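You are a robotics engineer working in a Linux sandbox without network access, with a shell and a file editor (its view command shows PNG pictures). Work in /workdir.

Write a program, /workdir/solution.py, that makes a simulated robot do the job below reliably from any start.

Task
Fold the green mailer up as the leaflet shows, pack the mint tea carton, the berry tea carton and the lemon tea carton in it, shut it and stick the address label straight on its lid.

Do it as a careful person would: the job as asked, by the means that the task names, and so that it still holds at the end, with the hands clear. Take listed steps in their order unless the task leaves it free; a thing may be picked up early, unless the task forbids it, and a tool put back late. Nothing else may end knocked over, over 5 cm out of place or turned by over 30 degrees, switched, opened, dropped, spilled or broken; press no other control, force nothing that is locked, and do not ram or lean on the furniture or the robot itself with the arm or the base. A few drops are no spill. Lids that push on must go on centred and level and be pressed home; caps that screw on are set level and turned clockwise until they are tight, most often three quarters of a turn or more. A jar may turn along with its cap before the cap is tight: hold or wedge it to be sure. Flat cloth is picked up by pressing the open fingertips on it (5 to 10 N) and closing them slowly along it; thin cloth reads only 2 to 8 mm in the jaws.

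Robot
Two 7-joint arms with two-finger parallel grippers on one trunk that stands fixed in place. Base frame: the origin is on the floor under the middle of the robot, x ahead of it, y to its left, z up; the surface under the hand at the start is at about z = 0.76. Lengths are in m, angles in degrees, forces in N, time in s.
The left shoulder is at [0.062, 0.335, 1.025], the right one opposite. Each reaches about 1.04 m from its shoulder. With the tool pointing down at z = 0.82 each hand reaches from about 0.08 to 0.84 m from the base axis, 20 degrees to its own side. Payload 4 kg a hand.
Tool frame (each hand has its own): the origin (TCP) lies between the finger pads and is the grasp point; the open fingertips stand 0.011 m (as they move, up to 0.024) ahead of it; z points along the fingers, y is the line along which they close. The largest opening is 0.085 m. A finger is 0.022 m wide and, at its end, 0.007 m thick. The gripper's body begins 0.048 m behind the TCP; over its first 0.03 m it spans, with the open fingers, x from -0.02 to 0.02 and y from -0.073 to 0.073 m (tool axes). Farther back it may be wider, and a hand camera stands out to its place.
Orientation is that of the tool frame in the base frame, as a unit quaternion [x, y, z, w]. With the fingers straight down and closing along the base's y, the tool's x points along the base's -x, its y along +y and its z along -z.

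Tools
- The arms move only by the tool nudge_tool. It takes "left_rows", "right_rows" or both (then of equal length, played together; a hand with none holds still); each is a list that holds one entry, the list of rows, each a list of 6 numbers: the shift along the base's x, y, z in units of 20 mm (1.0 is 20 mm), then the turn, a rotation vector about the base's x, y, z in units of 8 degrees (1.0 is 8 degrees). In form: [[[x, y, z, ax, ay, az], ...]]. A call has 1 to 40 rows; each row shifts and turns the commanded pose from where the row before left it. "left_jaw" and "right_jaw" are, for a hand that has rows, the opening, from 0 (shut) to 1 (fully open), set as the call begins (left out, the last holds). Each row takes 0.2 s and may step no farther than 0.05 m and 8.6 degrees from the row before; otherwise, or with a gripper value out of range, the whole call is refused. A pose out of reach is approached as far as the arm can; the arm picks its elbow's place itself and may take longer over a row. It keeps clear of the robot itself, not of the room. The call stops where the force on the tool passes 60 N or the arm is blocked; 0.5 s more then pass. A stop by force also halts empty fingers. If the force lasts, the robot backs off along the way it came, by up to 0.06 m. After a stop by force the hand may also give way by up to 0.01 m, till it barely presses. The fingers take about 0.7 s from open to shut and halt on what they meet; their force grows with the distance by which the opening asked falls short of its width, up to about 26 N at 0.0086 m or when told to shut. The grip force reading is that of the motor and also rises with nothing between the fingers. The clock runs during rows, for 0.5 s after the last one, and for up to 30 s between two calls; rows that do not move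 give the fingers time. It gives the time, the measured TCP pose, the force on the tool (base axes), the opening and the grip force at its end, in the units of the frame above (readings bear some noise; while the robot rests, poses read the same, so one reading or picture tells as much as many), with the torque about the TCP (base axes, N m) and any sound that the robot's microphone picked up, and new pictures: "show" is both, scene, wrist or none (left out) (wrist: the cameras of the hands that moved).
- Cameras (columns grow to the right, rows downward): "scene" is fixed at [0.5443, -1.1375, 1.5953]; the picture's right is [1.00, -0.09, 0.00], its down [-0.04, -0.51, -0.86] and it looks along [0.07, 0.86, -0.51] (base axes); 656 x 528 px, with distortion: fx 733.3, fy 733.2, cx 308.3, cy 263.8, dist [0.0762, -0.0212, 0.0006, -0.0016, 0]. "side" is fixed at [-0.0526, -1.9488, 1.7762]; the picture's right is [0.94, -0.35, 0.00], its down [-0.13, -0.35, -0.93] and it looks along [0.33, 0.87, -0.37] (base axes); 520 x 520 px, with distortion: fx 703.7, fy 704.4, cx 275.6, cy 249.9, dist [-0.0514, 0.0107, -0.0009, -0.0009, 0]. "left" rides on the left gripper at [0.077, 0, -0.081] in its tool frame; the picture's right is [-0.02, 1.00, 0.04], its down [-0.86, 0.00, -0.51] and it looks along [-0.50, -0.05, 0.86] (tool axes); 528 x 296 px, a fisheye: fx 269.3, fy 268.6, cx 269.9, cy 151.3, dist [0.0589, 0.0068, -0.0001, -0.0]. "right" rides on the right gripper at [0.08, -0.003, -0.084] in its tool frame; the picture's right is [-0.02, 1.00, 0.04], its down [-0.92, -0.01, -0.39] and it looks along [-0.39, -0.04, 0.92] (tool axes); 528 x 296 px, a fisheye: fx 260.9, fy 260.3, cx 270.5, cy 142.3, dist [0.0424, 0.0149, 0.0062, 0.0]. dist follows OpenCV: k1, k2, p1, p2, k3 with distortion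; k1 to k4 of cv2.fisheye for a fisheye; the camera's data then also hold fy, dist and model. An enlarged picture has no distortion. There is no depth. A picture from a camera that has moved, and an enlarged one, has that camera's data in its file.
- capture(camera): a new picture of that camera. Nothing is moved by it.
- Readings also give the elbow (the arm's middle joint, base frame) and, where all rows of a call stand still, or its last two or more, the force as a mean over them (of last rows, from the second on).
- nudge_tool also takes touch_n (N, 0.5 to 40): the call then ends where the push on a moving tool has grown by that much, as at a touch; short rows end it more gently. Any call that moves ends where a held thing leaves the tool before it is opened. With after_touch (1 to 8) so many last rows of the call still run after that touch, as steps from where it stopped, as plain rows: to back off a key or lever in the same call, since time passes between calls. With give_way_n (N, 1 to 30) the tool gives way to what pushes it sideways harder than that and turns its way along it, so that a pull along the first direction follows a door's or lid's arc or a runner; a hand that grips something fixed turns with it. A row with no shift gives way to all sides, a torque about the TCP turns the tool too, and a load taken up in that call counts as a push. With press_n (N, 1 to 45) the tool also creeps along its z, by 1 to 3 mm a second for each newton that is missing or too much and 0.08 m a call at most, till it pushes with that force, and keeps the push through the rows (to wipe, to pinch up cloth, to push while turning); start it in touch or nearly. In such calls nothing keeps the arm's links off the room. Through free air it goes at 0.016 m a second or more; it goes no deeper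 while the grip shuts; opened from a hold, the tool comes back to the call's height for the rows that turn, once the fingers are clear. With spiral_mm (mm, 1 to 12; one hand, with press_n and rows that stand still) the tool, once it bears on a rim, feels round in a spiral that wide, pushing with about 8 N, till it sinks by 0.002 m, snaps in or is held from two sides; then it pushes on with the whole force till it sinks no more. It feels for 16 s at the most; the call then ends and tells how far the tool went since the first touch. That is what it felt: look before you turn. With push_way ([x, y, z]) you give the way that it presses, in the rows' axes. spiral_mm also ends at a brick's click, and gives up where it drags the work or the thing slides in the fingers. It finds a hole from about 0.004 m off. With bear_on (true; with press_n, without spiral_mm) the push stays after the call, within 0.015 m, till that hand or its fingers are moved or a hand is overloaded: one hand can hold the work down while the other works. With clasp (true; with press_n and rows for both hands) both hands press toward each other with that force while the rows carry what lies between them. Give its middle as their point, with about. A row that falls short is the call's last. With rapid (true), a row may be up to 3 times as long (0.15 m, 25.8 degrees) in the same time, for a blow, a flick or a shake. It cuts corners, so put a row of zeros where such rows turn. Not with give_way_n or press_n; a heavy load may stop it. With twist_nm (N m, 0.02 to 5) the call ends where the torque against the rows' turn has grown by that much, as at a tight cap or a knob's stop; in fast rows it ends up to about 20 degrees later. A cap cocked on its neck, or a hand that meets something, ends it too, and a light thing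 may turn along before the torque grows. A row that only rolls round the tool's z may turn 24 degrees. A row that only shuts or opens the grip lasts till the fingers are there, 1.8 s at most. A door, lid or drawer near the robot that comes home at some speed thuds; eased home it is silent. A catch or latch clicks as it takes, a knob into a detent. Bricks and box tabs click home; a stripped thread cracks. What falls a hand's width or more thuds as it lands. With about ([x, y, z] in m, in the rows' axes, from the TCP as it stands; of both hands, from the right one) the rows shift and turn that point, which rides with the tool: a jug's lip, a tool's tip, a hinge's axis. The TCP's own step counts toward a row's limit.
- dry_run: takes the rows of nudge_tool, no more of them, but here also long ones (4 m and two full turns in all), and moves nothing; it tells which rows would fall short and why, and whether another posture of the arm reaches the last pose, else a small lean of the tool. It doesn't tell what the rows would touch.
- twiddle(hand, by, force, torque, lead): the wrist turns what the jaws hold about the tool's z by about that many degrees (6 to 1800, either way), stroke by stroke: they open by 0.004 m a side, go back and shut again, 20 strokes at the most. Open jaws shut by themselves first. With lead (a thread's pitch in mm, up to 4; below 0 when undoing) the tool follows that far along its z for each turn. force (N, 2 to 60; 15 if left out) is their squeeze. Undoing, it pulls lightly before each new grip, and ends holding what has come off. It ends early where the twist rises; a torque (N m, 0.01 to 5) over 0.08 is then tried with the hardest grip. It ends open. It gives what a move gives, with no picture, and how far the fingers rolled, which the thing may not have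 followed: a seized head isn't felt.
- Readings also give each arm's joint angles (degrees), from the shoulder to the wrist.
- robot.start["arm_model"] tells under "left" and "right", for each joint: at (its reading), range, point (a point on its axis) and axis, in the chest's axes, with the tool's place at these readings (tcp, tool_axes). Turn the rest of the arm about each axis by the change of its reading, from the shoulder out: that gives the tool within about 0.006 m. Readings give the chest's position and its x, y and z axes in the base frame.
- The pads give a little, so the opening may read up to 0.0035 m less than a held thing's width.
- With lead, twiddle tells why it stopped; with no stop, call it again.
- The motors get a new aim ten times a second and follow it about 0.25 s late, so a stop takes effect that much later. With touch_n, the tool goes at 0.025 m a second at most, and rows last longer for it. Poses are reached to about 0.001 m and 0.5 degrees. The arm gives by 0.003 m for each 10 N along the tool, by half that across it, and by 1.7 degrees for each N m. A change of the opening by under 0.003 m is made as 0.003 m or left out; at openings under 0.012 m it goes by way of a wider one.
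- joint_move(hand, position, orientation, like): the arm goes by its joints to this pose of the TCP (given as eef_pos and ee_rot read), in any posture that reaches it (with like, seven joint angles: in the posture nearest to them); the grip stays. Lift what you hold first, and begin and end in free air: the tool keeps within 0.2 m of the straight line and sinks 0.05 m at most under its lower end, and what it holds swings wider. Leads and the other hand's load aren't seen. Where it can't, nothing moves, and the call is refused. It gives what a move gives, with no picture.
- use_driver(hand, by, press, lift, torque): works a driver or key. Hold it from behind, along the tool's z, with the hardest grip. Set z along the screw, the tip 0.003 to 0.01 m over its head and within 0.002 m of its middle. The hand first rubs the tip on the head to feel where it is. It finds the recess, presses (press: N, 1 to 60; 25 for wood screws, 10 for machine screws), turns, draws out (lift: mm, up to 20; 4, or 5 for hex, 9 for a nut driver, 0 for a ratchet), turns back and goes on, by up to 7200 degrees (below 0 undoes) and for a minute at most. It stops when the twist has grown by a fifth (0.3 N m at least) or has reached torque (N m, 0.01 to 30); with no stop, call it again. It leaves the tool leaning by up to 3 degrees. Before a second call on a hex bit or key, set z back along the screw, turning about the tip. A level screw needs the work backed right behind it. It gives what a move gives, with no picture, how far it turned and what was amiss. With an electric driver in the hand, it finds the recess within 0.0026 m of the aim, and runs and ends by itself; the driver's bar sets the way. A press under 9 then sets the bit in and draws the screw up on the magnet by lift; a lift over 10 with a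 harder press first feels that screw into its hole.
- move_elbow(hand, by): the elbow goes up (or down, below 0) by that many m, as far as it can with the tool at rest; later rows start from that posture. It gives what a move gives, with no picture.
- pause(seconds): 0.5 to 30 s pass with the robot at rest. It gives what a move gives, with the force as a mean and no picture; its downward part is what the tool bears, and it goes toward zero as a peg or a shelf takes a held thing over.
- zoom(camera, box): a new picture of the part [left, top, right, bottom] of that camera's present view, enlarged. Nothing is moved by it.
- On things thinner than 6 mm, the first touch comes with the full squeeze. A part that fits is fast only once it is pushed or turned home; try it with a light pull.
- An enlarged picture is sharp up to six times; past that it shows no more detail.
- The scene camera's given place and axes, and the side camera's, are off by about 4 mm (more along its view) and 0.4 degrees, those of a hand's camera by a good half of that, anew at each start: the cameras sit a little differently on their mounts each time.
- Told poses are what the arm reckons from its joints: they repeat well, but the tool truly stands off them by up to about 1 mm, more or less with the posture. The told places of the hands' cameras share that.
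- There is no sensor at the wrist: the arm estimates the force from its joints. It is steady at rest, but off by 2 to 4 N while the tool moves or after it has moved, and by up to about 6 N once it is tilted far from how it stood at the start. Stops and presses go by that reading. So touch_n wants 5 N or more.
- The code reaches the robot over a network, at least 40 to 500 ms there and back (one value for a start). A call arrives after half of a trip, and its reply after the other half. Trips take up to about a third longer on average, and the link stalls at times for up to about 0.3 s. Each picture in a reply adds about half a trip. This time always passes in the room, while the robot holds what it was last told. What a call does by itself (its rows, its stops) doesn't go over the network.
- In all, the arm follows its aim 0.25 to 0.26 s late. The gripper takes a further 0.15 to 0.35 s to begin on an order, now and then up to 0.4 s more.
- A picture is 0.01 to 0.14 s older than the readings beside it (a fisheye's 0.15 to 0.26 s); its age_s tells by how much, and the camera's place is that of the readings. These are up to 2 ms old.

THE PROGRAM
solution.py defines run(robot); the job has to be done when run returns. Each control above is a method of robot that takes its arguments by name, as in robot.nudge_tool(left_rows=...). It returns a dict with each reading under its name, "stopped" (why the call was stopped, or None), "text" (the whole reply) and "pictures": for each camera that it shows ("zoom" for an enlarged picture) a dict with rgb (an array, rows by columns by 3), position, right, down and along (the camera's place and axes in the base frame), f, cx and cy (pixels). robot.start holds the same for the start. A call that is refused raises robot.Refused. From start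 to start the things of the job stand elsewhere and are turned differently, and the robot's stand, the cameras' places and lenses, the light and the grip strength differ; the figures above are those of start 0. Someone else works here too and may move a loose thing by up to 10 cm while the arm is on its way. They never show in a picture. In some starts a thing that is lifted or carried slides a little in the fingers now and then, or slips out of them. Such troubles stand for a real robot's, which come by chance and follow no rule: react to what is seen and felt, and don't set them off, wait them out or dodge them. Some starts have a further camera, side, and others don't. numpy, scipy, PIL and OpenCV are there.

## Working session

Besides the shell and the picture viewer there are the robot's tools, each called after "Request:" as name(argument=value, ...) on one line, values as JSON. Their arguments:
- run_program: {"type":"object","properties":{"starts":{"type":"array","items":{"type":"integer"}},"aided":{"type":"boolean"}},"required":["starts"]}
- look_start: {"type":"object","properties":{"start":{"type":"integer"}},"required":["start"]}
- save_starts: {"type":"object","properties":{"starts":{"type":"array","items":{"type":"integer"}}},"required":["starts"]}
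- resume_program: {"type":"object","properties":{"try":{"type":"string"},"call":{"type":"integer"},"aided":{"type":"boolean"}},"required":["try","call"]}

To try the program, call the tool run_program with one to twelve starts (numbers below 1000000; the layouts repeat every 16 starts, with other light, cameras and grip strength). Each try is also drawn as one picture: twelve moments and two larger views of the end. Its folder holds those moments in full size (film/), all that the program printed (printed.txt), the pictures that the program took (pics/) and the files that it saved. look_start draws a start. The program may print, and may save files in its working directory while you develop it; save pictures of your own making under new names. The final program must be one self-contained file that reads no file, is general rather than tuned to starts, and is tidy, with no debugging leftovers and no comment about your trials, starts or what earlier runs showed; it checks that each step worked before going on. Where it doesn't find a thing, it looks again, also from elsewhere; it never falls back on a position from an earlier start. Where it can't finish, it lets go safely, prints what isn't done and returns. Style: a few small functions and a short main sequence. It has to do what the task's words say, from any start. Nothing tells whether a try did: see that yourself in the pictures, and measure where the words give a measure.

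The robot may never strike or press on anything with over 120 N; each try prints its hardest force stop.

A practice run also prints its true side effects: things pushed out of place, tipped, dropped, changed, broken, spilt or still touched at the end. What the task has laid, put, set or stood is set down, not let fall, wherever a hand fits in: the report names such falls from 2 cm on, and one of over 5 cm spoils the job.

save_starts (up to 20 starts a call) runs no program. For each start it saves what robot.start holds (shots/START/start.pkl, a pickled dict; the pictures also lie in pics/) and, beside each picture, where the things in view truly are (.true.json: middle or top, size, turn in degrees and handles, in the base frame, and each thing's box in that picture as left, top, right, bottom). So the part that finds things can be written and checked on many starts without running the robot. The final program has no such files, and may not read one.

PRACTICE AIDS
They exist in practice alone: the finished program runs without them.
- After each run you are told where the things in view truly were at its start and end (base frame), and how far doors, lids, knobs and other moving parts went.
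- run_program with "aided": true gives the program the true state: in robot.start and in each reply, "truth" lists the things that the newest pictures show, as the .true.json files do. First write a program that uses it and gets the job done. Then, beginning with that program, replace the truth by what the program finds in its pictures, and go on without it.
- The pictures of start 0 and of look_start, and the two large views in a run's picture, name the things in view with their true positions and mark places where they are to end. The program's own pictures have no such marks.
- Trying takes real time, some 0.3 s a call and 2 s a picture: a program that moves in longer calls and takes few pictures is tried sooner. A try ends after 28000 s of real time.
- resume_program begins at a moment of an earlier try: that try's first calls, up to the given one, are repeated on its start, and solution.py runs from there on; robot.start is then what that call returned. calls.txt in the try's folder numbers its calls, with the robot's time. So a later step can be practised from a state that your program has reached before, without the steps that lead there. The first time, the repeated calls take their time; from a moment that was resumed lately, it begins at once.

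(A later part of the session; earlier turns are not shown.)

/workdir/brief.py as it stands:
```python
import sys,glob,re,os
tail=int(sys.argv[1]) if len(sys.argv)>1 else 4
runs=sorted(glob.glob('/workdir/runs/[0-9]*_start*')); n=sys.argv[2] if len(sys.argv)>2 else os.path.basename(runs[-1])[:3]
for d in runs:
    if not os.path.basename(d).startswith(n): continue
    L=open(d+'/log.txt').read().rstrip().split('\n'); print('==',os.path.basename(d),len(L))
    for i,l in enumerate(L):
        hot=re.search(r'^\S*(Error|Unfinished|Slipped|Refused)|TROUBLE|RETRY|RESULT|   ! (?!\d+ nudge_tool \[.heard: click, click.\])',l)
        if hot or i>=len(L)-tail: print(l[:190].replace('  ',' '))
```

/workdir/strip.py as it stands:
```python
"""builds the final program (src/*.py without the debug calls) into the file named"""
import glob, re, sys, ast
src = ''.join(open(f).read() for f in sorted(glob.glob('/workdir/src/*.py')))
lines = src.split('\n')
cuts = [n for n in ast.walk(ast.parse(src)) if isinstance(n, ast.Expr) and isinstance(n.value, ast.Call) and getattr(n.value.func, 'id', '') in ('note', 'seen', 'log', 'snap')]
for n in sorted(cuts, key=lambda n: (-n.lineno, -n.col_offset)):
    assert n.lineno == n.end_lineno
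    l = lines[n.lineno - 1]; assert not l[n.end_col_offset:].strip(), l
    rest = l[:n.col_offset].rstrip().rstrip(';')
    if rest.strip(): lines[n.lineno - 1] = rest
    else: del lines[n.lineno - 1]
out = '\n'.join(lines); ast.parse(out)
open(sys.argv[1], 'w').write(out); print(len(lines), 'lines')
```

Request:
run_program(starts=[1025,2019,3028,4021,5016,6026,7019,8029])

```text
start 1025: the program ran to its end; ended at 1017 s after 426 calls; force stops 0; side effects: none; picture: runs/062_start1025/film.png
truly, at the start (base frame, m): green mailer middle [0.479, -0.114, 0.761], turned -84.0 degrees; mint tea carton middle [0.442, 0.25, 0.775], turned 92.0 degrees; green mailer inside top [0.483, -0.113, 0.763], turned -84.0 degrees; berry tea carton middle [0.613, 0.233, 0.775], turned -106.0 degrees; lemon tea carton middle [0.518, 0.243, 0.775], turned 93.0 degrees; address label middle [0.4, -0.415, 0.835], turned -115.0 degrees; green mailer right outer wall middle [0.49, -0.236, 0.761], turned to -0.0 degrees (shut 90.0, open 0.0); green mailer right wall top middle [0.494, -0.273, 0.761], turned to 0.0 degrees (shut 90.0, open 0.0); green mailer right back ear middle [0.575, -0.214, 0.761], turned to 0.0 degrees (shut 90.0, open 0.0); green mailer right inner wall middle [0.498, -0.309, 0.761], turned to 0.0 degrees (shut 90.0, open 0.0); green mailer right front ear middle [0.403, -0.23, 0.761], turned to -0.0 degrees (shut 90.0, open 0.0); tea carton board middle [0.529, 0.239, 0.764], turned 94.0 degrees; green mailer back wall middle [0.566, -0.105, 0.761], turned to -0.0 degrees (shut 90.0, open 0.0); green mailer left inner wall middle [0.46, 0.082, 0.761], turned to 0.0 degrees (shut 90.0, open 0.0); green mailer front wall middle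 [0.391, -0.122, 0.761], turned to 0.0 degrees (shut 90.0, open 0.0); green mailer right lid wing middle [0.662, -0.199, 0.761], turned to 0.0 degrees (shut 90.0, open 0.0)
truly, at the end (base frame, m): green mailer middle [0.576, 0.001, 0.761], turned -90.0 degrees; mint tea carton middle [0.585, 0.001, 0.771], turned 0.0 degrees; green mailer inside top [0.58, 0.001, 0.763], turned -90.0 degrees; berry tea carton middle [0.583, 0.003, 0.787], turned -180.0 degrees; lemon tea carton middle [0.58, 0.001, 0.803], turned 1.0 degrees; address label middle [0.577, -0.02, 0.829], turned -90.0 degrees; green mailer left wall top middle [0.576, 0.086, 0.83], turned to 83.4 degrees (shut 90.0, open 0.0); green mailer right wall top middle [0.576, -0.084, 0.83], turned to 84.7 degrees (shut 90.0, open 0.0); green mailer left lid wing middle [0.578, 0.078, 0.802], turned to 89.1 degrees (shut 90.0, open 0.0); green mailer right lid wing middle [0.577, -0.077, 0.802], turned to 88.1 degrees (shut 90.0, open 0.0); green mailer left outer wall middle [0.576, 0.089, 0.795], turned to 89.6 degrees (shut 90.0, open 0.0); green mailer right outer wall middle [0.576, -0.088, 0.795], turned to 89.7 degrees (shut 90.0, open 0.0); green mailer left inner wall middle [0.576, 0.082, 0.797], turned to 96.0 degrees (shut 90.0, open 0.0); green mailer left front ear middle [0.546, 0.086, 0.794], turned to 89.5 degrees (shut 90.0, open 0.0); green mailer right inner wall middle [0.576, -0.081, 0.796], turned to 95.7 degrees (shut 90.0, open 0.0); green mailer right front ear middle [0.545, -0.084, 0.794], turned to 89.5 degrees (shut 90.0, open 0.0)
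truly, parts that move: green mailer right outer wall turns from 90 (shut) to 0 (open) degrees: -0 at the start, -0 to 90 on the way, 89.7 at the end; green mailer right wall top turns from 90 (shut) to 0 (open) degrees: 0 at the start, 0 to 98.1 on the way, 84.7 at the end; green mailer right back ear turns from 90 (shut) to 0 (open) degrees: 0 at the start, -6.2 to 153 on the way, 89.5 at the end; green mailer right inner wall turns from 90 (shut) to 0 (open) degrees: 0 at the start, 0 to 106.1 on the way, 95.7 at the end; green mailer right front ear turns from 90 (shut) to 0 (open) degrees: -0 at the start, -16.5 to 151.5 on the way, 89.5 at the end; green mailer back wall turns from 90 (shut) to 0 (open) degrees: -0 at the start, -0 to 138.4 on the way, 91.1 at the end; green mailer left inner wall turns from 90 (shut) to 0 (open) degrees: 0 at the start, 0 to 108.6 on the way, 96 at the end; green mailer front wall turns from 90 (shut) to 0 (open) degrees: 0 at the start, 0 to 142.5 on the way, 89.3 at the end

start 2019: the program ran to its end; ended at 1089 s after 423 calls; force stops 0; side effects: none; picture: runs/062_start2019/film.png
truly, at the start (base frame, m): green mailer middle [0.606, 0.152, 0.763], turned -126.0 degrees; mint tea carton middle [0.66, 0.441, 0.778], turned -76.0 degrees; green mailer inside top [0.609, 0.15, 0.765], turned -126.0 degrees; berry tea carton middle [0.504, 0.409, 0.778], turned -69.0 degrees; lemon tea carton middle [0.596, 0.42, 0.778], turned -79.0 degrees; address label middle [0.506, -0.268, 0.837], turned -110.0 degrees; green mailer right inner wall middle [0.492, -0.007, 0.763], turned to 0.0 degrees (shut 90.0, open 0.0); green mailer right wall top middle [0.513, 0.022, 0.763], turned to 0.0 degrees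 (shut 90.0, open 0.0); green mailer right outer wall middle [0.535, 0.053, 0.763], turned to -0.0 degrees (shut 90.0, open 0.0); tea carton board middle [0.584, 0.421, 0.766], turned -82.0 degrees; green mailer right front ear middle [0.472, 0.114, 0.763], turned to -0.0 degrees (shut 90.0, open 0.0); green mailer right back ear middle [0.613, 0.013, 0.763], turned to 0.0 degrees (shut 90.0, open 0.0); green mailer left front ear middle [0.599, 0.291, 0.763], turned to -0.0 degrees (shut 90.0, open 0.0); green mailer right lid wing middle [0.688, -0.032, 0.763], turned to 0.0 degrees (shut 90.0, open 0.0); label feeder middle [0.551, -0.284, 0.799], turned -110.0 degrees; green mailer front wall middle [0.535, 0.203, 0.763], turned to 0.0 degrees (shut 90.0, open 0.0)
truly, at the end (base frame, m): green mailer middle [0.575, 0.002, 0.763], turned -90.0 degrees; mint tea carton middle [0.58, 0.002, 0.773], turned -179.0 degrees; green mailer inside top [0.579, 0.002, 0.765], turned -90.0 degrees; berry tea carton middle [0.579, 0.002, 0.79], turned -179.0 degrees; lemon tea carton middle [0.579, 0.0, 0.807], turned 180.0 degrees; address label middle [0.575, -0.018, 0.831], turned -91.0 degrees; green mailer right wall top middle [0.575, -0.083, 0.832], turned to 85.9 degrees (shut 90.0, open 0.0); green mailer left wall top middle [0.575, 0.087, 0.832], turned to 85.5 degrees (shut 90.0, open 0.0); green mailer right lid wing middle [0.576, -0.076, 0.804], turned to 88.1 degrees (shut 90.0, open 0.0); green mailer right outer wall middle [0.575, -0.087, 0.798], turned to 89.6 degrees (shut 90.0, open 0.0); green mailer right front ear middle [0.544, -0.083, 0.796], turned to 89.5 degrees (shut 90.0, open 0.0); green mailer left lid wing middle [0.577, 0.079, 0.804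], turned to 89.1 degrees (shut 90.0, open 0.0); green mailer right inner wall middle [0.575, -0.08, 0.798], turned to 94.4 degrees (shut 90.0, open 0.0); green mailer left outer wall middle [0.575, 0.09, 0.798], turned to 89.6 degrees (shut 90.0, open 0.0); green mailer left front ear middle [0.545, 0.087, 0.796], turned to 89.5 degrees (shut 90.0, open 0.0); green mailer left inner wall middle [0.575, 0.083, 0.798], turned to 93.8 degrees (shut 90.0, open 0.0)
truly, parts that move: green mailer right inner wall turns from 90 (shut) to 0 (open) degrees: 0 at the start, 0 to 100.5 on the way, 94.4 at the end; green mailer right wall top turns from 90 (shut) to 0 (open) degrees: 0 at the start, 0 to 98 on the way, 85.9 at the end; green mailer right outer wall turns from 90 (shut) to 0 (open) degrees: -0 at the start, -0 to 89.7 on the way, 89.6 at the end; green mailer right front ear turns from 90 (shut) to 0 (open) degrees: -0 at the start, -14.8 to 149.4 on the way, 89.5 at the end; green mailer right back ear turns from 90 (shut) to 0 (open) degrees: 0 at the start, -7.5 to 153.4 on the way, 89.5 at the end; green mailer left front ear turns from 90 (shut) to 0 (open) degrees: -0 at the start, -14.8 to 151.1 on the way, 89.5 at the end; green mailer right lid wing turns from 90 (shut) to 0 (open) degrees: 0 at the start, -2.5 to 90.4 on the way, 88.1 at the end; green mailer front wall turns from 90 (shut) to 0 (open) degrees: 0 at the start, 0 to 142.1 on the way, 89.3 at the end

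start 3028: the program ran to its end; ended at 1010 s after 409 calls; force stops 0; side effects: none; picture: runs/062_start3028/film.png
truly, at the start (base frame, m): green mailer middle [0.508, -0.015, 0.769], turned -87.0 degrees; mint tea carton middle [0.686, 0.309, 0.784], turned -83.0 degrees; green mailer inside top [0.512, -0.014, 0.77], turned -87.0 degrees; berry tea carton middle [0.533, 0.317, 0.784], turned 121.0 degrees; lemon tea carton middle [0.619, 0.327, 0.784], turned 86.0 degrees; address label middle [0.482, -0.356, 0.843], turned -75.0 degrees; tea carton board middle [0.606, 0.322, 0.771], turned 88.0 degrees; green mailer right front ear middle [0.427, -0.127, 0.769], turned to -0.0 degrees (shut 90.0, open 0.0); green mailer front wall middle [0.421, -0.019, 0.769], turned to 0.0 degrees (shut 90.0, open 0.0); green mailer right outer wall middle [0.514, -0.137, 0.769], turned to -0.0 degrees (shut 90.0, open 0.0); green mailer left inner wall middle [0.499, 0.182, 0.769], turned to 0.0 degrees (shut 90.0, open 0.0); green mailer right wall top middle [0.516, -0.174, 0.769], turned to 0.0 degrees (shut 90.0, open 0.0); water jug middle [0.666, 0.539, 0.872], turned 167.0 degrees; green mailer left wall top middle [0.501, 0.145, 0.769], turned to 0.0 degrees (shut 90.0, open 0.0); green mailer right inner wall middle [0.517, -0.211, 0.769], turned to 0.0 degrees (shut 90.0, open 0.0); green mailer right back ear middle [0.6, -0.119, 0.769], turned to 0.0 degrees (shut 90.0, open 0.0)
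truly, at the end (base frame, m): green mailer middle [0.576, 0.002, 0.769], turned -91.0 degrees; mint tea carton middle [0.58, 0.001, 0.779], turned 180.0 degrees; green mailer inside top [0.58, 0.002, 0.77], turned -91.0 degrees; berry tea carton middle [0.578, 0.001, 0.797], turned 0.0 degrees; lemon tea carton middle [0.576, 0.0, 0.815], turned 0.0 degrees; address label middle [0.577, -0.016, 0.836], turned -93.0 degrees; green mailer left wall top middle [0.577, 0.087, 0.837], turned to 84.2 degrees (shut 90.0, open 0.0); green mailer right wall top middle [0.575, -0.084, 0.837], turned to 85.1 degrees (shut 90.0, open 0.0); green mailer right lid wing middle [0.577, -0.076, 0.809], turned to 88.1 degrees (shut 90.0, open 0.0); green mailer left lid wing middle [0.579, 0.079, 0.809], turned to 89.1 degrees (shut 90.0, open 0.0); green mailer left outer wall middle [0.577, 0.09, 0.803], turned to 89.6 degrees (shut 90.0, open 0.0); green mailer right outer wall middle [0.575, -0.087, 0.803], turned to 89.7 degrees (shut 90.0, open 0.0); green mailer left front ear middle [0.547, 0.087, 0.802], turned to 89.5 degrees (shut 90.0, open 0.0); green mailer right inner wall middle [0.575, -0.08, 0.804], turned to 95.2 degrees (shut 90.0, open 0.0); green mailer left inner wall middle [0.577, 0.083, 0.804], turned to 95.1 degrees (shut 90.0, open 0.0); green mailer right front ear middle [0.545, -0.083, 0.802], turned to 89.5 degrees (shut 90.0, open 0.0)
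truly, parts that move: green mailer right front ear turns from 90 (shut) to 0 (open) degrees: -0 at the start, -16.4 to 150.2 on the way, 89.5 at the end; green mailer front wall turns from 90 (shut) to 0 (open) degrees: 0 at the start, 0 to 142.4 on the way, 89.3 at the end; green mailer right outer wall turns from 90 (shut) to 0 (open) degrees: -0 at the start, -0 to 89.9 on the way, 89.7 at the end; green mailer left inner wall turns from 90 (shut) to 0 (open) degrees: 0 at the start, 0 to 109 on the way, 95.1 at the end; green mailer right wall top turns from 90 (shut) to 0 (open) degrees: 0 at the start, 0 to 98 on the way, 85.1 at the end; green mailer left wall top turns from 90 (shut) to 0 (open) degrees: 0 at the start, 0 to 94.9 on the way, 84.2 at the end; green mailer right inner wall turns from 90 (shut) to 0 (open) degrees: 0 at the start, 0 to 107 on the way, 95.2 at the end; green mailer right back ear turns from 90 (shut) to 0 (open) degrees: 0 at the start, -6.9 to 153.5 on the way, 89.5 at the end

start 4021: the program ran to its end; ended at 1007 s after 443 calls; force stops 0; side effects: none; picture: runs/062_start4021/film.png
truly, at the start (base frame, m): green mailer middle [0.551, 0.02, 0.77], turned -120.0 degrees; mint tea carton middle [0.57, 0.39, 0.784], turned 27.0 degrees; green mailer inside top [0.555, 0.018, 0.771], turned -120.0 degrees; berry tea carton middle [0.658, 0.421, 0.784], turned -57.0 degrees; lemon tea carton middle [0.492, 0.357, 0.784], turned -70.0 degrees; address label middle [0.539, -0.262, 0.843], turned -123.0 degrees; green mailer right wall top middle [0.471, -0.118, 0.77], turned to 0.0 degrees (shut 90.0, open 0.0); green mailer right inner wall middle [0.452, -0.15, 0.77], turned to 0.0 degrees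 (shut 90.0, open 0.0); green mailer right outer wall middle [0.49, -0.086, 0.77], turned to -0.0 degrees (shut 90.0, open 0.0); green mailer right front ear middle [0.422, -0.031, 0.77], turned to -0.0 degrees (shut 90.0, open 0.0); green mailer right back ear middle [0.571, -0.118, 0.77], turned to 0.0 degrees (shut 90.0, open 0.0); green mailer front wall middle [0.475, 0.064, 0.77], turned to 0.0 degrees (shut 90.0, open 0.0); label feeder middle [0.58, -0.288, 0.806], turned -123.0 degrees; tea carton board middle [0.57, 0.39, 0.772], turned -67.0 degrees; green mailer left front ear middle [0.531, 0.157, 0.77], turned to -0.0 degrees (shut 90.0, open 0.0); green mailer back wall middle [0.627, -0.025, 0.77], turned to -0.0 degrees (shut 90.0, open 0.0)
truly, at the end (base frame, m): green mailer middle [0.73, -0.092, 0.77], turned -77.0 degrees; mint tea carton middle [0.738, -0.085, 0.78], turned 12.0 degrees; green mailer inside top [0.734, -0.091, 0.771], turned -77.0 degrees; berry tea carton middle [0.739, -0.085, 0.798], turned -168.0 degrees; lemon tea carton middle [0.739, -0.087, 0.815], turned -165.0 degrees; address label middle [0.539, -0.262, 0.843], turned -123.0 degrees; green mailer left lid wing middle [0.748, 0.01, 0.89], turned to 41.5 degrees (shut 90.0, open 0.0); green mailer tuck flap middle [0.767, -0.084, 0.965], turned to 41.9 degrees (shut 90.0, open 0.0); green mailer right lid wing middle [0.789, -0.177, 0.89], turned to 43.8 degrees (shut 90.0, open 0.0); green mailer lid middle [0.785, -0.08, 0.89], turned to -0.2 degrees (shut 90.0, open 0.0); green mailer left wall top middle [0.712, -0.009, 0.838], turned to 86.9 degrees (shut 90.0, open 0.0); green mailer right wall top middle [0.748, -0.175, 0.838], turned to 87.7 degrees (shut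 90.0, open 0.0); green mailer left back ear middle [0.741, -0.002, 0.803], turned to 89.5 degrees (shut 90.0, open 0.0); green mailer left outer wall middle [0.711, -0.006, 0.804], turned to 89.6 degrees (shut 90.0, open 0.0); green mailer left inner wall middle [0.712, -0.013, 0.805], turned to 92.5 degrees (shut 90.0, open 0.0); green mailer right outer wall middle [0.749, -0.179, 0.804], turned to 89.6 degrees (shut 90.0, open 0.0)
truly, parts that move: green mailer right wall top turns from 90 (shut) to 0 (open) degrees: 0 at the start, 0 to 98.1 on the way, 87.7 at the end; green mailer right inner wall turns from 90 (shut) to 0 (open) degrees: 0 at the start, 0 to 100.2 on the way, 91.7 at the end; green mailer right outer wall turns from 90 (shut) to 0 (open) degrees: -0 at the start, -0 to 90.4 on the way, 89.6 at the end; green mailer right front ear turns from 90 (shut) to 0 (open) degrees: -0 at the start, -16.6 to 149.9 on the way, 89.5 at the end; green mailer right back ear turns from 90 (shut) to 0 (open) degrees: 0 at the start, -6 to 152.9 on the way, 89.5 at the end; green mailer front wall turns from 90 (shut) to 0 (open) degrees: 0 at the start, 0 to 142.5 on the way, 89 at the end; green mailer left front ear turns from 90 (shut) to 0 (open) degrees: -0 at the start, -16.6 to 151.9 on the way, 89.5 at the end; green mailer back wall turns from 90 (shut) to 0 (open) degrees: -0 at the start, -0.3 to 137.8 on the way, 88.8 at the end

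start 5016: the program ran to its end; ended at 1032 s after 435 calls; force stops 0; side effects: none; picture: runs/062_start5016/film.png
truly, at the start (base frame, m): green mailer middle [0.482, 0.087, 0.763], turned -123.0 degrees; mint tea carton middle [0.355, 0.358, 0.779], turned 136.0 degrees; green mailer inside top [0.485, 0.085, 0.764], turned -123.0 degrees; berry tea carton middle [0.413, 0.391, 0.779], turned 123.0 degrees; lemon tea carton middle [0.5, 0.378, 0.779], turned 114.0 degrees; address label middle [0.445, -0.289, 0.837], turned -76.0 degrees; green mailer right back ear middle [0.496, -0.051, 0.763], turned to 0.0 degrees (shut 90.0, open 0.0); green mailer right wall top middle [0.396, -0.047, 0.763], turned to 0.0 degrees (shut 90.0, open 0.0); green mailer right outer wall middle [0.416, -0.016, 0.763], turned to -0.0 degrees (shut 90.0, open 0.0); green mailer right inner wall middle [0.376, -0.078, 0.763], turned to 0.0 degrees (shut 90.0, open 0.0); green mailer right lid wing middle [0.574, -0.092, 0.763], turned to 0.0 degrees (shut 90.0, open 0.0); tea carton board middle [0.429, 0.377, 0.766], turned -75.0 degrees; label feeder middle [0.491, -0.277, 0.799], turned -76.0 degrees; green mailer back wall middle [0.556, 0.04, 0.763], turned to -0.0 degrees (shut 90.0, open 0.0); green mailer right front ear middle [0.35, 0.042, 0.763], turned to -0.0 degrees (shut 90.0, open 0.0); green mailer lid middle [0.629, -0.006, 0.763], turned to -0.0 degrees (shut 90.0, open 0.0)
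truly, at the end (base frame, m): green mailer middle [0.573, 0.003, 0.763], turned -90.0 degrees; mint tea carton middle [0.583, 0.001, 0.773], turned 1.0 degrees; green mailer inside top [0.577, 0.003, 0.764], turned -90.0 degrees; berry tea carton middle [0.581, 0.001, 0.792], turned 1.0 degrees; lemon tea carton middle [0.579, 0.0, 0.81], turned 1.0 degrees; address label middle [0.573, -0.018, 0.83], turned -90.0 degrees; green mailer right wall top middle [0.573, -0.082, 0.831], turned to 85.0 degrees (shut 90.0, open 0.0); green mailer left wall top middle [0.572, 0.088, 0.831], turned to 84.9 degrees (shut 90.0, open 0.0); green mailer right lid wing middle [0.575, -0.075, 0.803], turned to 88.7 degrees (shut 90.0, open 0.0); green mailer right outer wall middle [0.573, -0.086, 0.797], turned to 89.6 degrees (shut 90.0, open 0.0); green mailer left lid wing middle [0.574, 0.08, 0.804], turned to 89.1 degrees (shut 90.0, open 0.0); green mailer right front ear middle [0.543, -0.082, 0.796], turned to 89.5 degrees (shut 90.0, open 0.0); green mailer right inner wall middle [0.573, -0.079, 0.798], turned to 94.8 degrees (shut 90.0, open 0.0); green mailer left outer wall middle [0.572, 0.092, 0.797], turned to 89.6 degrees (shut 90.0, open 0.0); green mailer left front ear middle [0.542, 0.088, 0.796], turned to 89.5 degrees (shut 90.0, open 0.0); green mailer left inner wall middle [0.572, 0.084, 0.798], turned to 94.5 degrees (shut 90.0, open 0.0)
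truly, parts that move: green mailer right back ear turns from 90 (shut) to 0 (open) degrees: 0 at the start, -5.6 to 152.9 on the way, 89.5 at the end; green mailer right wall top turns from 90 (shut) to 0 (open) degrees: 0 at the start, 0 to 98 on the way, 85 at the end; green mailer right outer wall turns from 90 (shut) to 0 (open) degrees: -0 at the start, -0 to 89.8 on the way, 89.6 at the end; green mailer right inner wall turns from 90 (shut) to 0 (open) degrees: 0 at the start, 0 to 105.4 on the way, 94.8 at the end; green mailer right lid wing turns from 90 (shut) to 0 (open) degrees: 0 at the start, -1.2 to 91.3 on the way, 88.7 at the end; green mailer back wall turns from 90 (shut) to 0 (open) degrees: -0 at the start, -0.1 to 138.2 on the way, 91 at the end; green mailer right front ear turns from 90 (shut) to 0 (open) degrees: -0 at the start, -17.1 to 150.8 on the way, 89.5 at the end; green mailer lid turns from 90 (shut) to 0 (open) degrees: -0 at the start, -50.3 to 91.5 on the way, 91.5 at the end

start 6026: the program ran to its end; ended at 1032 s after 428 calls; force stops 0; side effects: none; picture: runs/062_start6026/film.png
truly, at the start (base frame, m): green mailer middle [0.587, 0.014, 0.768], turned -81.0 degrees; mint tea carton middle [0.671, 0.247, 0.783], turned 115.0 degrees; green mailer inside top [0.591, 0.014, 0.77], turned -81.0 degrees; berry tea carton middle [0.798, 0.324, 0.783], turned 140.0 degrees; lemon tea carton middle [0.727, 0.303, 0.783], turned 131.0 degrees; address label middle [0.564, -0.339, 0.842], turned -125.0 degrees; green mailer right front ear middle [0.519, -0.108, 0.768], turned to -0.0 degrees (shut 90.0, open 0.0); green mailer right wall top middle [0.613, -0.144, 0.768], turned to 0.0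 degrees (shut 90.0, open 0.0); green mailer right inner wall middle [0.619, -0.18, 0.768], turned to 0.0 degrees (shut 90.0, open 0.0); green mailer right outer wall middle [0.607, -0.107, 0.768], turned to -0.0 degrees (shut 90.0, open 0.0); green mailer left inner wall middle [0.554, 0.208, 0.768], turned to 0.0 degrees (shut 90.0, open 0.0); green mailer left wall top middle [0.561, 0.171, 0.768], turned to 0.0 degrees (shut 90.0, open 0.0); green mailer front wall middle [0.5, -0.001, 0.768], turned to 0.0 degrees (shut 90.0, open 0.0); green mailer left front ear middle [0.484, 0.107, 0.768], turned to -0.0 degrees (shut 90.0, open 0.0); green mailer left outer wall middle [0.567, 0.135, 0.768], turned to -0.0 degrees (shut 90.0, open 0.0); green mailer right back ear middle [0.69, -0.079, 0.768], turned to 0.0 degrees (shut 90.0, open 0.0)
truly, at the end (base frame, m): green mailer middle [0.578, 0.002, 0.768], turned -91.0 degrees; mint tea carton middle [0.583, 0.0, 0.778], turned -1.0 degrees; green mailer inside top [0.582, 0.002, 0.77], turned -91.0 degrees; berry tea carton middle [0.583, 0.002, 0.794], turned -1.0 degrees; lemon tea carton middle [0.583, 0.002, 0.811], turned -2.0 degrees; address label middle [0.579, -0.019, 0.836], turned -92.0 degrees; green mailer left wall top middle [0.58, 0.087, 0.837], turned to 82.5 degrees (shut 90.0, open 0.0); green mailer right wall top middle [0.577, -0.083, 0.837], turned to 82.5 degrees (shut 90.0, open 0.0); green mailer left lid wing middle [0.582, 0.08, 0.809], turned to 89.1 degrees (shut 90.0, open 0.0); green mailer right lid wing middle [0.579, -0.076, 0.809], turned to 88.1 degrees (shut 90.0, open 0.0); green mailer left outer wall middle [0.58, 0.091, 0.802], turned to 89.6 degrees (shut 90.0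, open 0.0); green mailer right outer wall middle [0.577, -0.086, 0.802], turned to 89.7 degrees (shut 90.0, open 0.0); green mailer left front ear middle [0.55, 0.088, 0.801], turned to 89.5 degrees (shut 90.0, open 0.0); green mailer left inner wall middle [0.58, 0.084, 0.804], turned to 96.8 degrees (shut 90.0, open 0.0); green mailer right inner wall middle [0.577, -0.08, 0.804], turned to 97.8 degrees (shut 90.0, open 0.0); green mailer right front ear middle [0.547, -0.082, 0.801], turned to 89.5 degrees (shut 90.0, open 0.0)
truly, parts that move: green mailer right front ear turns from 90 (shut) to 0 (open) degrees: -0 at the start, -18 to 150.2 on the way, 89.5 at the end; green mailer right wall top turns from 90 (shut) to 0 (open) degrees: 0 at the start, 0 to 98.1 on the way, 82.5 at the end; green mailer right inner wall turns from 90 (shut) to 0 (open) degrees: 0 at the start, 0 to 105.9 on the way, 97.8 at the end; green mailer right outer wall turns from 90 (shut) to 0 (open) degrees: -0 at the start, -0 to 89.9 on the way, 89.7 at the end; green mailer left inner wall turns from 90 (shut) to 0 (open) degrees: 0 at the start, 0 to 109.5 on the way, 96.8 at the end; green mailer left wall top turns from 90 (shut) to 0 (open) degrees: 0 at the start, 0 to 96.7 on the way, 82.5 at the end; green mailer front wall turns from 90 (shut) to 0 (open) degrees: 0 at the start, 0 to 143 on the way, 89.3 at the end; green mailer left front ear turns from 90 (shut) to 0 (open) degrees: -0 at the start, -18 to 151 on the way, 89.5 at the end

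start 7019: the program ran to its end; ended at 1011 s after 416 calls; force stops 0; side effects: none; picture: runs/062_start7019/film.png
truly, at the start (base frame, m): green mailer middle [0.439, 0.116, 0.763], turned -120.0 degrees; mint tea carton middle [0.347, 0.399, 0.777], turned 78.0 degrees; green mailer inside top [0.442, 0.114, 0.764], turned -120.0 degrees; berry tea carton middle [0.422, 0.415, 0.777], turned 97.0 degrees; lemon tea carton middle [0.489, 0.436, 0.777], turned 95.0 degrees; address label middle [0.388, -0.254, 0.836], turned -92.0 degrees; green mailer right wall top middle [0.358, -0.022, 0.763], turned to 0.0 degrees (shut 90.0, open 0.0); green mailer right outer wall middle [0.377, 0.011, 0.763], turned to -0.0 degrees (shut 90.0, open 0.0); green mailer right inner wall middle [0.339, -0.053, 0.763], turned to 0.0 degrees (shut 90.0, open 0.0); green mailer right back ear middle [0.459, -0.021, 0.763], turned to 0.0 degrees (shut 90.0, open 0.0); green mailer right front ear middle [0.309, 0.066, 0.763], turned to -0.0 degrees (shut 90.0, open 0.0); water jug middle [0.654, 0.652, 0.866], turned 157.0 degrees; green mailer right lid wing middle [0.538, -0.06, 0.763], turned to 0.0 degrees (shut 90.0, open 0.0); green mailer back wall middle [0.515, 0.072, 0.763], turned to -0.0 degrees (shut 90.0, open 0.0); green mailer front wall middle [0.363, 0.161, 0.763], turned to 0.0 degrees (shut 90.0, open 0.0); tea carton board middle [0.422, 0.415, 0.765], turned -83.0 degrees
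truly, at the end (base frame, m): green mailer middle [0.576, 0.002, 0.763], turned -91.0 degrees; mint tea carton middle [0.577, 0.001, 0.772], turned -1.0 degrees; green mailer inside top [0.58, 0.002, 0.764], turned -91.0 degrees; berry tea carton middle [0.576, 0.0, 0.788], turned -1.0 degrees; lemon tea carton middle [0.573, 0.0, 0.804], turned -1.0 degrees; address label middle [0.576, -0.019, 0.83], turned -92.0 degrees; green mailer right wall top middle [0.575, -0.083, 0.831], turned to 85.0 degrees (shut 90.0, open 0.0); green mailer left wall top middle [0.577, 0.087, 0.831], turned to 84.0 degrees (shut 90.0, open 0.0); green mailer right lid wing middle [0.577, -0.076, 0.803], turned to 88.1 degrees (shut 90.0, open 0.0); green mailer right outer wall middle [0.575, -0.087, 0.797], turned to 89.7 degrees (shut 90.0, open 0.0); green mailer left lid wing middle [0.579, 0.079, 0.803], turned to 89.1 degrees (shut 90.0, open 0.0); green mailer left outer wall middle [0.577, 0.09, 0.797], turned to 89.6 degrees (shut 90.0, open 0.0); green mailer right inner wall middle [0.575, -0.08, 0.798], turned to 95.4 degrees (shut 90.0, open 0.0); green mailer right front ear middle [0.545, -0.083, 0.795], turned to 89.5 degrees (shut 90.0, open 0.0); green mailer left front ear middle [0.547, 0.087, 0.795], turned to 89.5 degrees (shut 90.0, open 0.0); green mailer left inner wall middle [0.577, 0.083, 0.798], turned to 95.4 degrees (shut 90.0, open 0.0)
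truly, parts that move: green mailer right wall top turns from 90 (shut) to 0 (open) degrees: 0 at the start, 0 to 98 on the way, 85 at the end; green mailer right outer wall turns from 90 (shut) to 0 (open) degrees: -0 at the start, -0 to 89.7 on the way, 89.7 at the end; green mailer right inner wall turns from 90 (shut) to 0 (open) degrees: 0 at the start, 0 to 100.2 on the way, 95.4 at the end; green mailer right back ear turns from 90 (shut) to 0 (open) degrees: 0 at the start, -5.4 to 152.2 on the way, 89.5 at the end; green mailer right front ear turns from 90 (shut) to 0 (open) degrees: -0 at the start, -17.6 to 150.5 on the way, 89.5 at the end; green mailer right lid wing turns from 90 (shut) to 0 (open) degrees: 0 at the start, -1.3 to 91.7 on the way, 88.1 at the end; green mailer back wall turns from 90 (shut) to 0 (open) degrees: -0 at the start, -0.1 to 137.5 on the way, 91 at the end; green mailer front wall turns from 90 (shut) to 0 (open) degrees: 0 at the start, 0 to 142.9 on the way, 89.3 at the end

start 8029: the program ran to its end; ended at 1393 s after 525 calls; force stops 0; side effects: none; picture: runs/062_start8029/film.png
truly, at the start (base frame, m): green mailer middle [0.501, 0.053, 0.753], turned -137.0 degrees; mint tea carton middle [0.571, 0.385, 0.768], turned -148.0 degrees; green mailer inside top [0.503, 0.05, 0.754], turned -137.0 degrees; berry tea carton middle [0.478, 0.403, 0.768], turned -99.0 degrees; lemon tea carton middle [0.404, 0.407, 0.768], turned -129.0 degrees; address label middle [0.494, -0.385, 0.827], turned -51.0 degrees; tea carton board middle [0.486, 0.392, 0.756], turned -95.0 degrees; green mailer left front ear middle [0.522, 0.191, 0.753], turned to -0.0 degrees (shut 90.0, open 0.0);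 green mailer right back ear middle [0.479, -0.084, 0.753], turned to 0.0 degrees (shut 90.0, open 0.0); green mailer right outer wall middle [0.411, -0.03, 0.753], turned to -0.0 degrees (shut 90.0, open 0.0); green mailer right wall top middle [0.383, -0.055, 0.753], turned to 0.0 degrees (shut 90.0, open 0.0); green mailer right inner wall middle [0.356, -0.08, 0.753], turned to 0.0 degrees (shut 90.0, open 0.0); green mailer right lid wing middle [0.544, -0.144, 0.753], turned to 0.0 degrees (shut 90.0, open 0.0); water jug middle [0.647, 0.623, 0.856], turned 173.0 degrees; green mailer back wall middle [0.56, -0.012, 0.753], turned to -0.0 degrees (shut 90.0, open 0.0); green mailer left inner wall middle [0.645, 0.186, 0.753], turned to 0.0 degrees (shut 90.0, open 0.0)
truly, at the end (base frame, m): green mailer middle [0.577, 0.002, 0.753], turned -91.0 degrees; mint tea carton middle [0.584, 0.0, 0.763], turned 180.0 degrees; green mailer inside top [0.581, 0.002, 0.754], turned -91.0 degrees; berry tea carton middle [0.581, 0.001, 0.78], turned 179.0 degrees; lemon tea carton middle [0.579, 0.002, 0.797], turned -2.0 degrees; address label middle [0.494, -0.385, 0.827], turned -51.0 degrees; green mailer left wall top middle [0.578, 0.088, 0.821], turned to 82.7 degrees (shut 90.0, open 0.0); green mailer left lid wing middle [0.58, 0.08, 0.794], turned to 89.1 degrees (shut 90.0, open 0.0); green mailer left outer wall middle [0.578, 0.091, 0.787], turned to 89.6 degrees (shut 90.0, open 0.0); green mailer left inner wall middle [0.578, 0.084, 0.788], turned to 96.7 degrees (shut 90.0, open 0.0); green mailer lid middle [0.577, 0.002, 0.819], turned to 91.4 degrees (shut 90.0, open 0.0); green mailer left back ear middle [0.608, 0.087, 0.785], turned to 89.5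 degrees (shut 90.0, open 0.0); label feeder middle [0.532, -0.355, 0.789], turned -51.0 degrees; green mailer left front ear middle [0.548, 0.088, 0.786], turned to 89.5 degrees (shut 90.0, open 0.0); green mailer back wall middle [0.63, 0.002, 0.787], turned to 91.1 degrees (shut 90.0, open 0.0); green mailer front wall middle [0.523, 0.003, 0.787], turned to 89.3 degrees (shut 90.0, open 0.0)
truly, parts that move: green mailer left front ear turns from 90 (shut) to 0 (open) degrees: -0 at the start, -14.2 to 150.3 on the way, 89.5 at the end; green mailer right back ear turns from 90 (shut) to 0 (open) degrees: 0 at the start, -5.6 to 153.1 on the way, 89.5 at the end; green mailer right outer wall turns from 90 (shut) to 0 (open) degrees: -0 at the start, -0 to 90 on the way, 89.7 at the end; green mailer right wall top turns from 90 (shut) to 0 (open) degrees: 0 at the start, 0 to 98 on the way, 84.3 at the end; green mailer right inner wall turns from 90 (shut) to 0 (open) degrees: 0 at the start, 0 to 108.4 on the way, 96 at the end; green mailer right lid wing turns from 90 (shut) to 0 (open) degrees: 0 at the start, -1.3 to 91.8 on the way, 88.1 at the end; green mailer back wall turns from 90 (shut) to 0 (open) degrees: -0 at the start, -0.6 to 137.4 on the way, 91.1 at the end; green mailer left inner wall turns from 90 (shut) to 0 (open) degrees: 0 at the start, 0 to 109.6 on the way, 96.7 at the end
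```

```bash
cd /workdir
python3 brief.py 1 062
```

```text
== 062_start1025 132
RESULT The mailer is folded, packed, shut and labelled.
== 062_start2019 127
RESULT The mailer is folded, packed, shut and labelled.
== 062_start3028 124
RESULT The mailer is folded, packed, shut and labelled.
== 062_start4021 235
  RETRY pick_carton the lemon tea carton was not found
  RETRY pick_carton the lemon tea carton was not found
  ! 369 nudge_tool ['stops so far: 1', 'stopped in row 18 (left hand): the arm was blocked (arm near the other arm); the commanded pose is now the measured one']
  TROUBLE shut_lid a hand could not get where it had to
  ! 370 nudge_tool ['stops so far: 1']
  ! 371 nudge_tool ['stops so far: 1']
  ! 372 nudge_tool ['stops so far: 1']
  ! 373 nudge_tool ['stops so far: 1']
  ! 374 nudge_tool ['stops so far: 1']
  ! 375 joint_move ['stops so far: 1']
  ! 376 joint_move ['stops so far: 1']
  ! 377 pause ['stops so far: 1']
  ! 380 nudge_tool ['stops so far: 1']
  ! 381 nudge_tool ['stops so far: 1']
  ! 382 nudge_tool ['stops so far: 1']
  ! 383 nudge_tool ['stops so far: 1']
  ! 384 nudge_tool ['stops so far: 1']
  ! 385 nudge_tool ['stops so far: 1']
  ! 386 nudge_tool ['stops so far: 1']
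  TROUBLE shut_lid the lid did not come down on the walls
  ! 387 nudge_tool ['stops so far: 1']
  ! 388 nudge_tool ['stops so far: 1']
  ! 389 nudge_tool ['stops so far: 1']
  ! 390 nudge_tool ['stops so far: 1']
  ! 391 pause ['stops so far: 1']
  ! 394 nudge_tool ['stops so far: 1']
  ! 395 nudge_tool ['stops so far: 1']
  ! 396 nudge_tool ['stops so far: 1']
  ! 397 nudge_tool ['stops so far: 1']
  ! 398 nudge_tool ['stops so far: 1']
  ! 399 nudge_tool ['stops so far: 1']
  ! 400 nudge_tool ['stops so far: 1']
  TROUBLE shut_lid the lid did not come down on the walls
  ! 401 nudge_tool ['stops so far: 1']
  ! 402 nudge_tool ['stops so far: 1']
  ! 403 nudge_tool ['stops so far: 1']
  ! 404 nudge_tool ['stops so far: 1']
  ! 405 nudge_tool ['stops so far: 1']
  ! 406 pause ['stops so far: 1']
  ! 409 nudge_tool ['stops so far: 1']
  ! 410 pause ['stops so far: 1']
  ! 413 nudge_tool ['left hand out of reach, approached as far as the arm can: row 19 (row 19: joint 4 at its end (1 is at the shoulder); short by 0.008 m and 5.0 degrees)', 'stops so far: 
  ! 414 nudge_tool ['stops so far: 1']
  ! 415 nudge_tool ['stops so far: 1']
  ! 416 nudge_tool ['stops so far: 1']
  ! 417 nudge_tool ['stops so far: 1']
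  ! 418 nudge_tool ['stops so far: 1']
  ! 419 nudge_tool ['stops so far: 1']
  TROUBLE shut_lid the lid did not come down on the walls
  ! 420 nudge_tool ['stops so far: 1']
  ! 421 nudge_tool ['stops so far: 1']
  ! 422 nudge_tool ['stops so far: 1']
  ! 423 nudge_tool ['stops so far: 1']
  ! 424 joint_move ['stops so far: 1']
  ! 425 joint_move ['stops so far: 1']
  ! 426 pause ['stops so far: 1']
  ! 429 nudge_tool ['stops so far: 1']
  ! 430 joint_move ['stops so far: 1']
  ! 431 joint_move ['stops so far: 1']
  ! 432 pause ['stops so far: 1']
  ! 435 nudge_tool ['left hand out of reach, approached as far as the arm can: row 11 (row 11: joint 4 at its end (1 is at the shoulder); short by 0.002 m and 6.0 degrees)', 'right hand out
  ! 436 joint_move ['stops so far: 1']
  ! 437 joint_move ['stops so far: 1']
  ! 438 pause ['stops so far: 1']
  ! 441 nudge_tool ['stops so far: 1']
  ! 442 nudge_tool ['stops so far: 1']
RESULT Stopped because the lid did not come down on the walls. Not done: shut mailer, stick label
== 062_start5016 136
  RETRY pick_carton the fingers missed the berry tea carton
  RETRY pick_carton the fingers missed the berry tea carton
  RETRY pick_carton the fingers missed the berry tea carton
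  RETRY pack_carton the fingers missed the berry tea carton
RESULT The mailer is folded, packed, shut and labelled.
== 062_start6026 133
  ! 277 nudge_tool ['stopped in row 26 (left hand): the held thing left the tool; the commanded pose is now the measured one']
  RETRY pack_carton something slipped out of the fingers
  ! 340 nudge_tool ['stopped in row 4 (left hand): the held thing left the tool; the commanded pose is now the measured one']
RESULT The mailer is folded, packed, shut and labelled.
== 062_start7019 127
  ! 328 nudge_tool ['stopped in row 4 (left hand): the held thing left the tool; the commanded pose is now the measured one']
RESULT The mailer is folded, packed, shut and labelled.
== 062_start8029 149
  ! 289 nudge_tool ['stopped in row 12 (left hand): the held thing left the tool; the commanded pose is now the measured one']
  RETRY pack_carton something slipped out of the fingers
  RETRY pick_label the address label was not found
  RETRY pick_label the address label was not found
  RETRY pick_label the address label was not found
RESULT Stopped because the address label was not found. Not done: stick label
```

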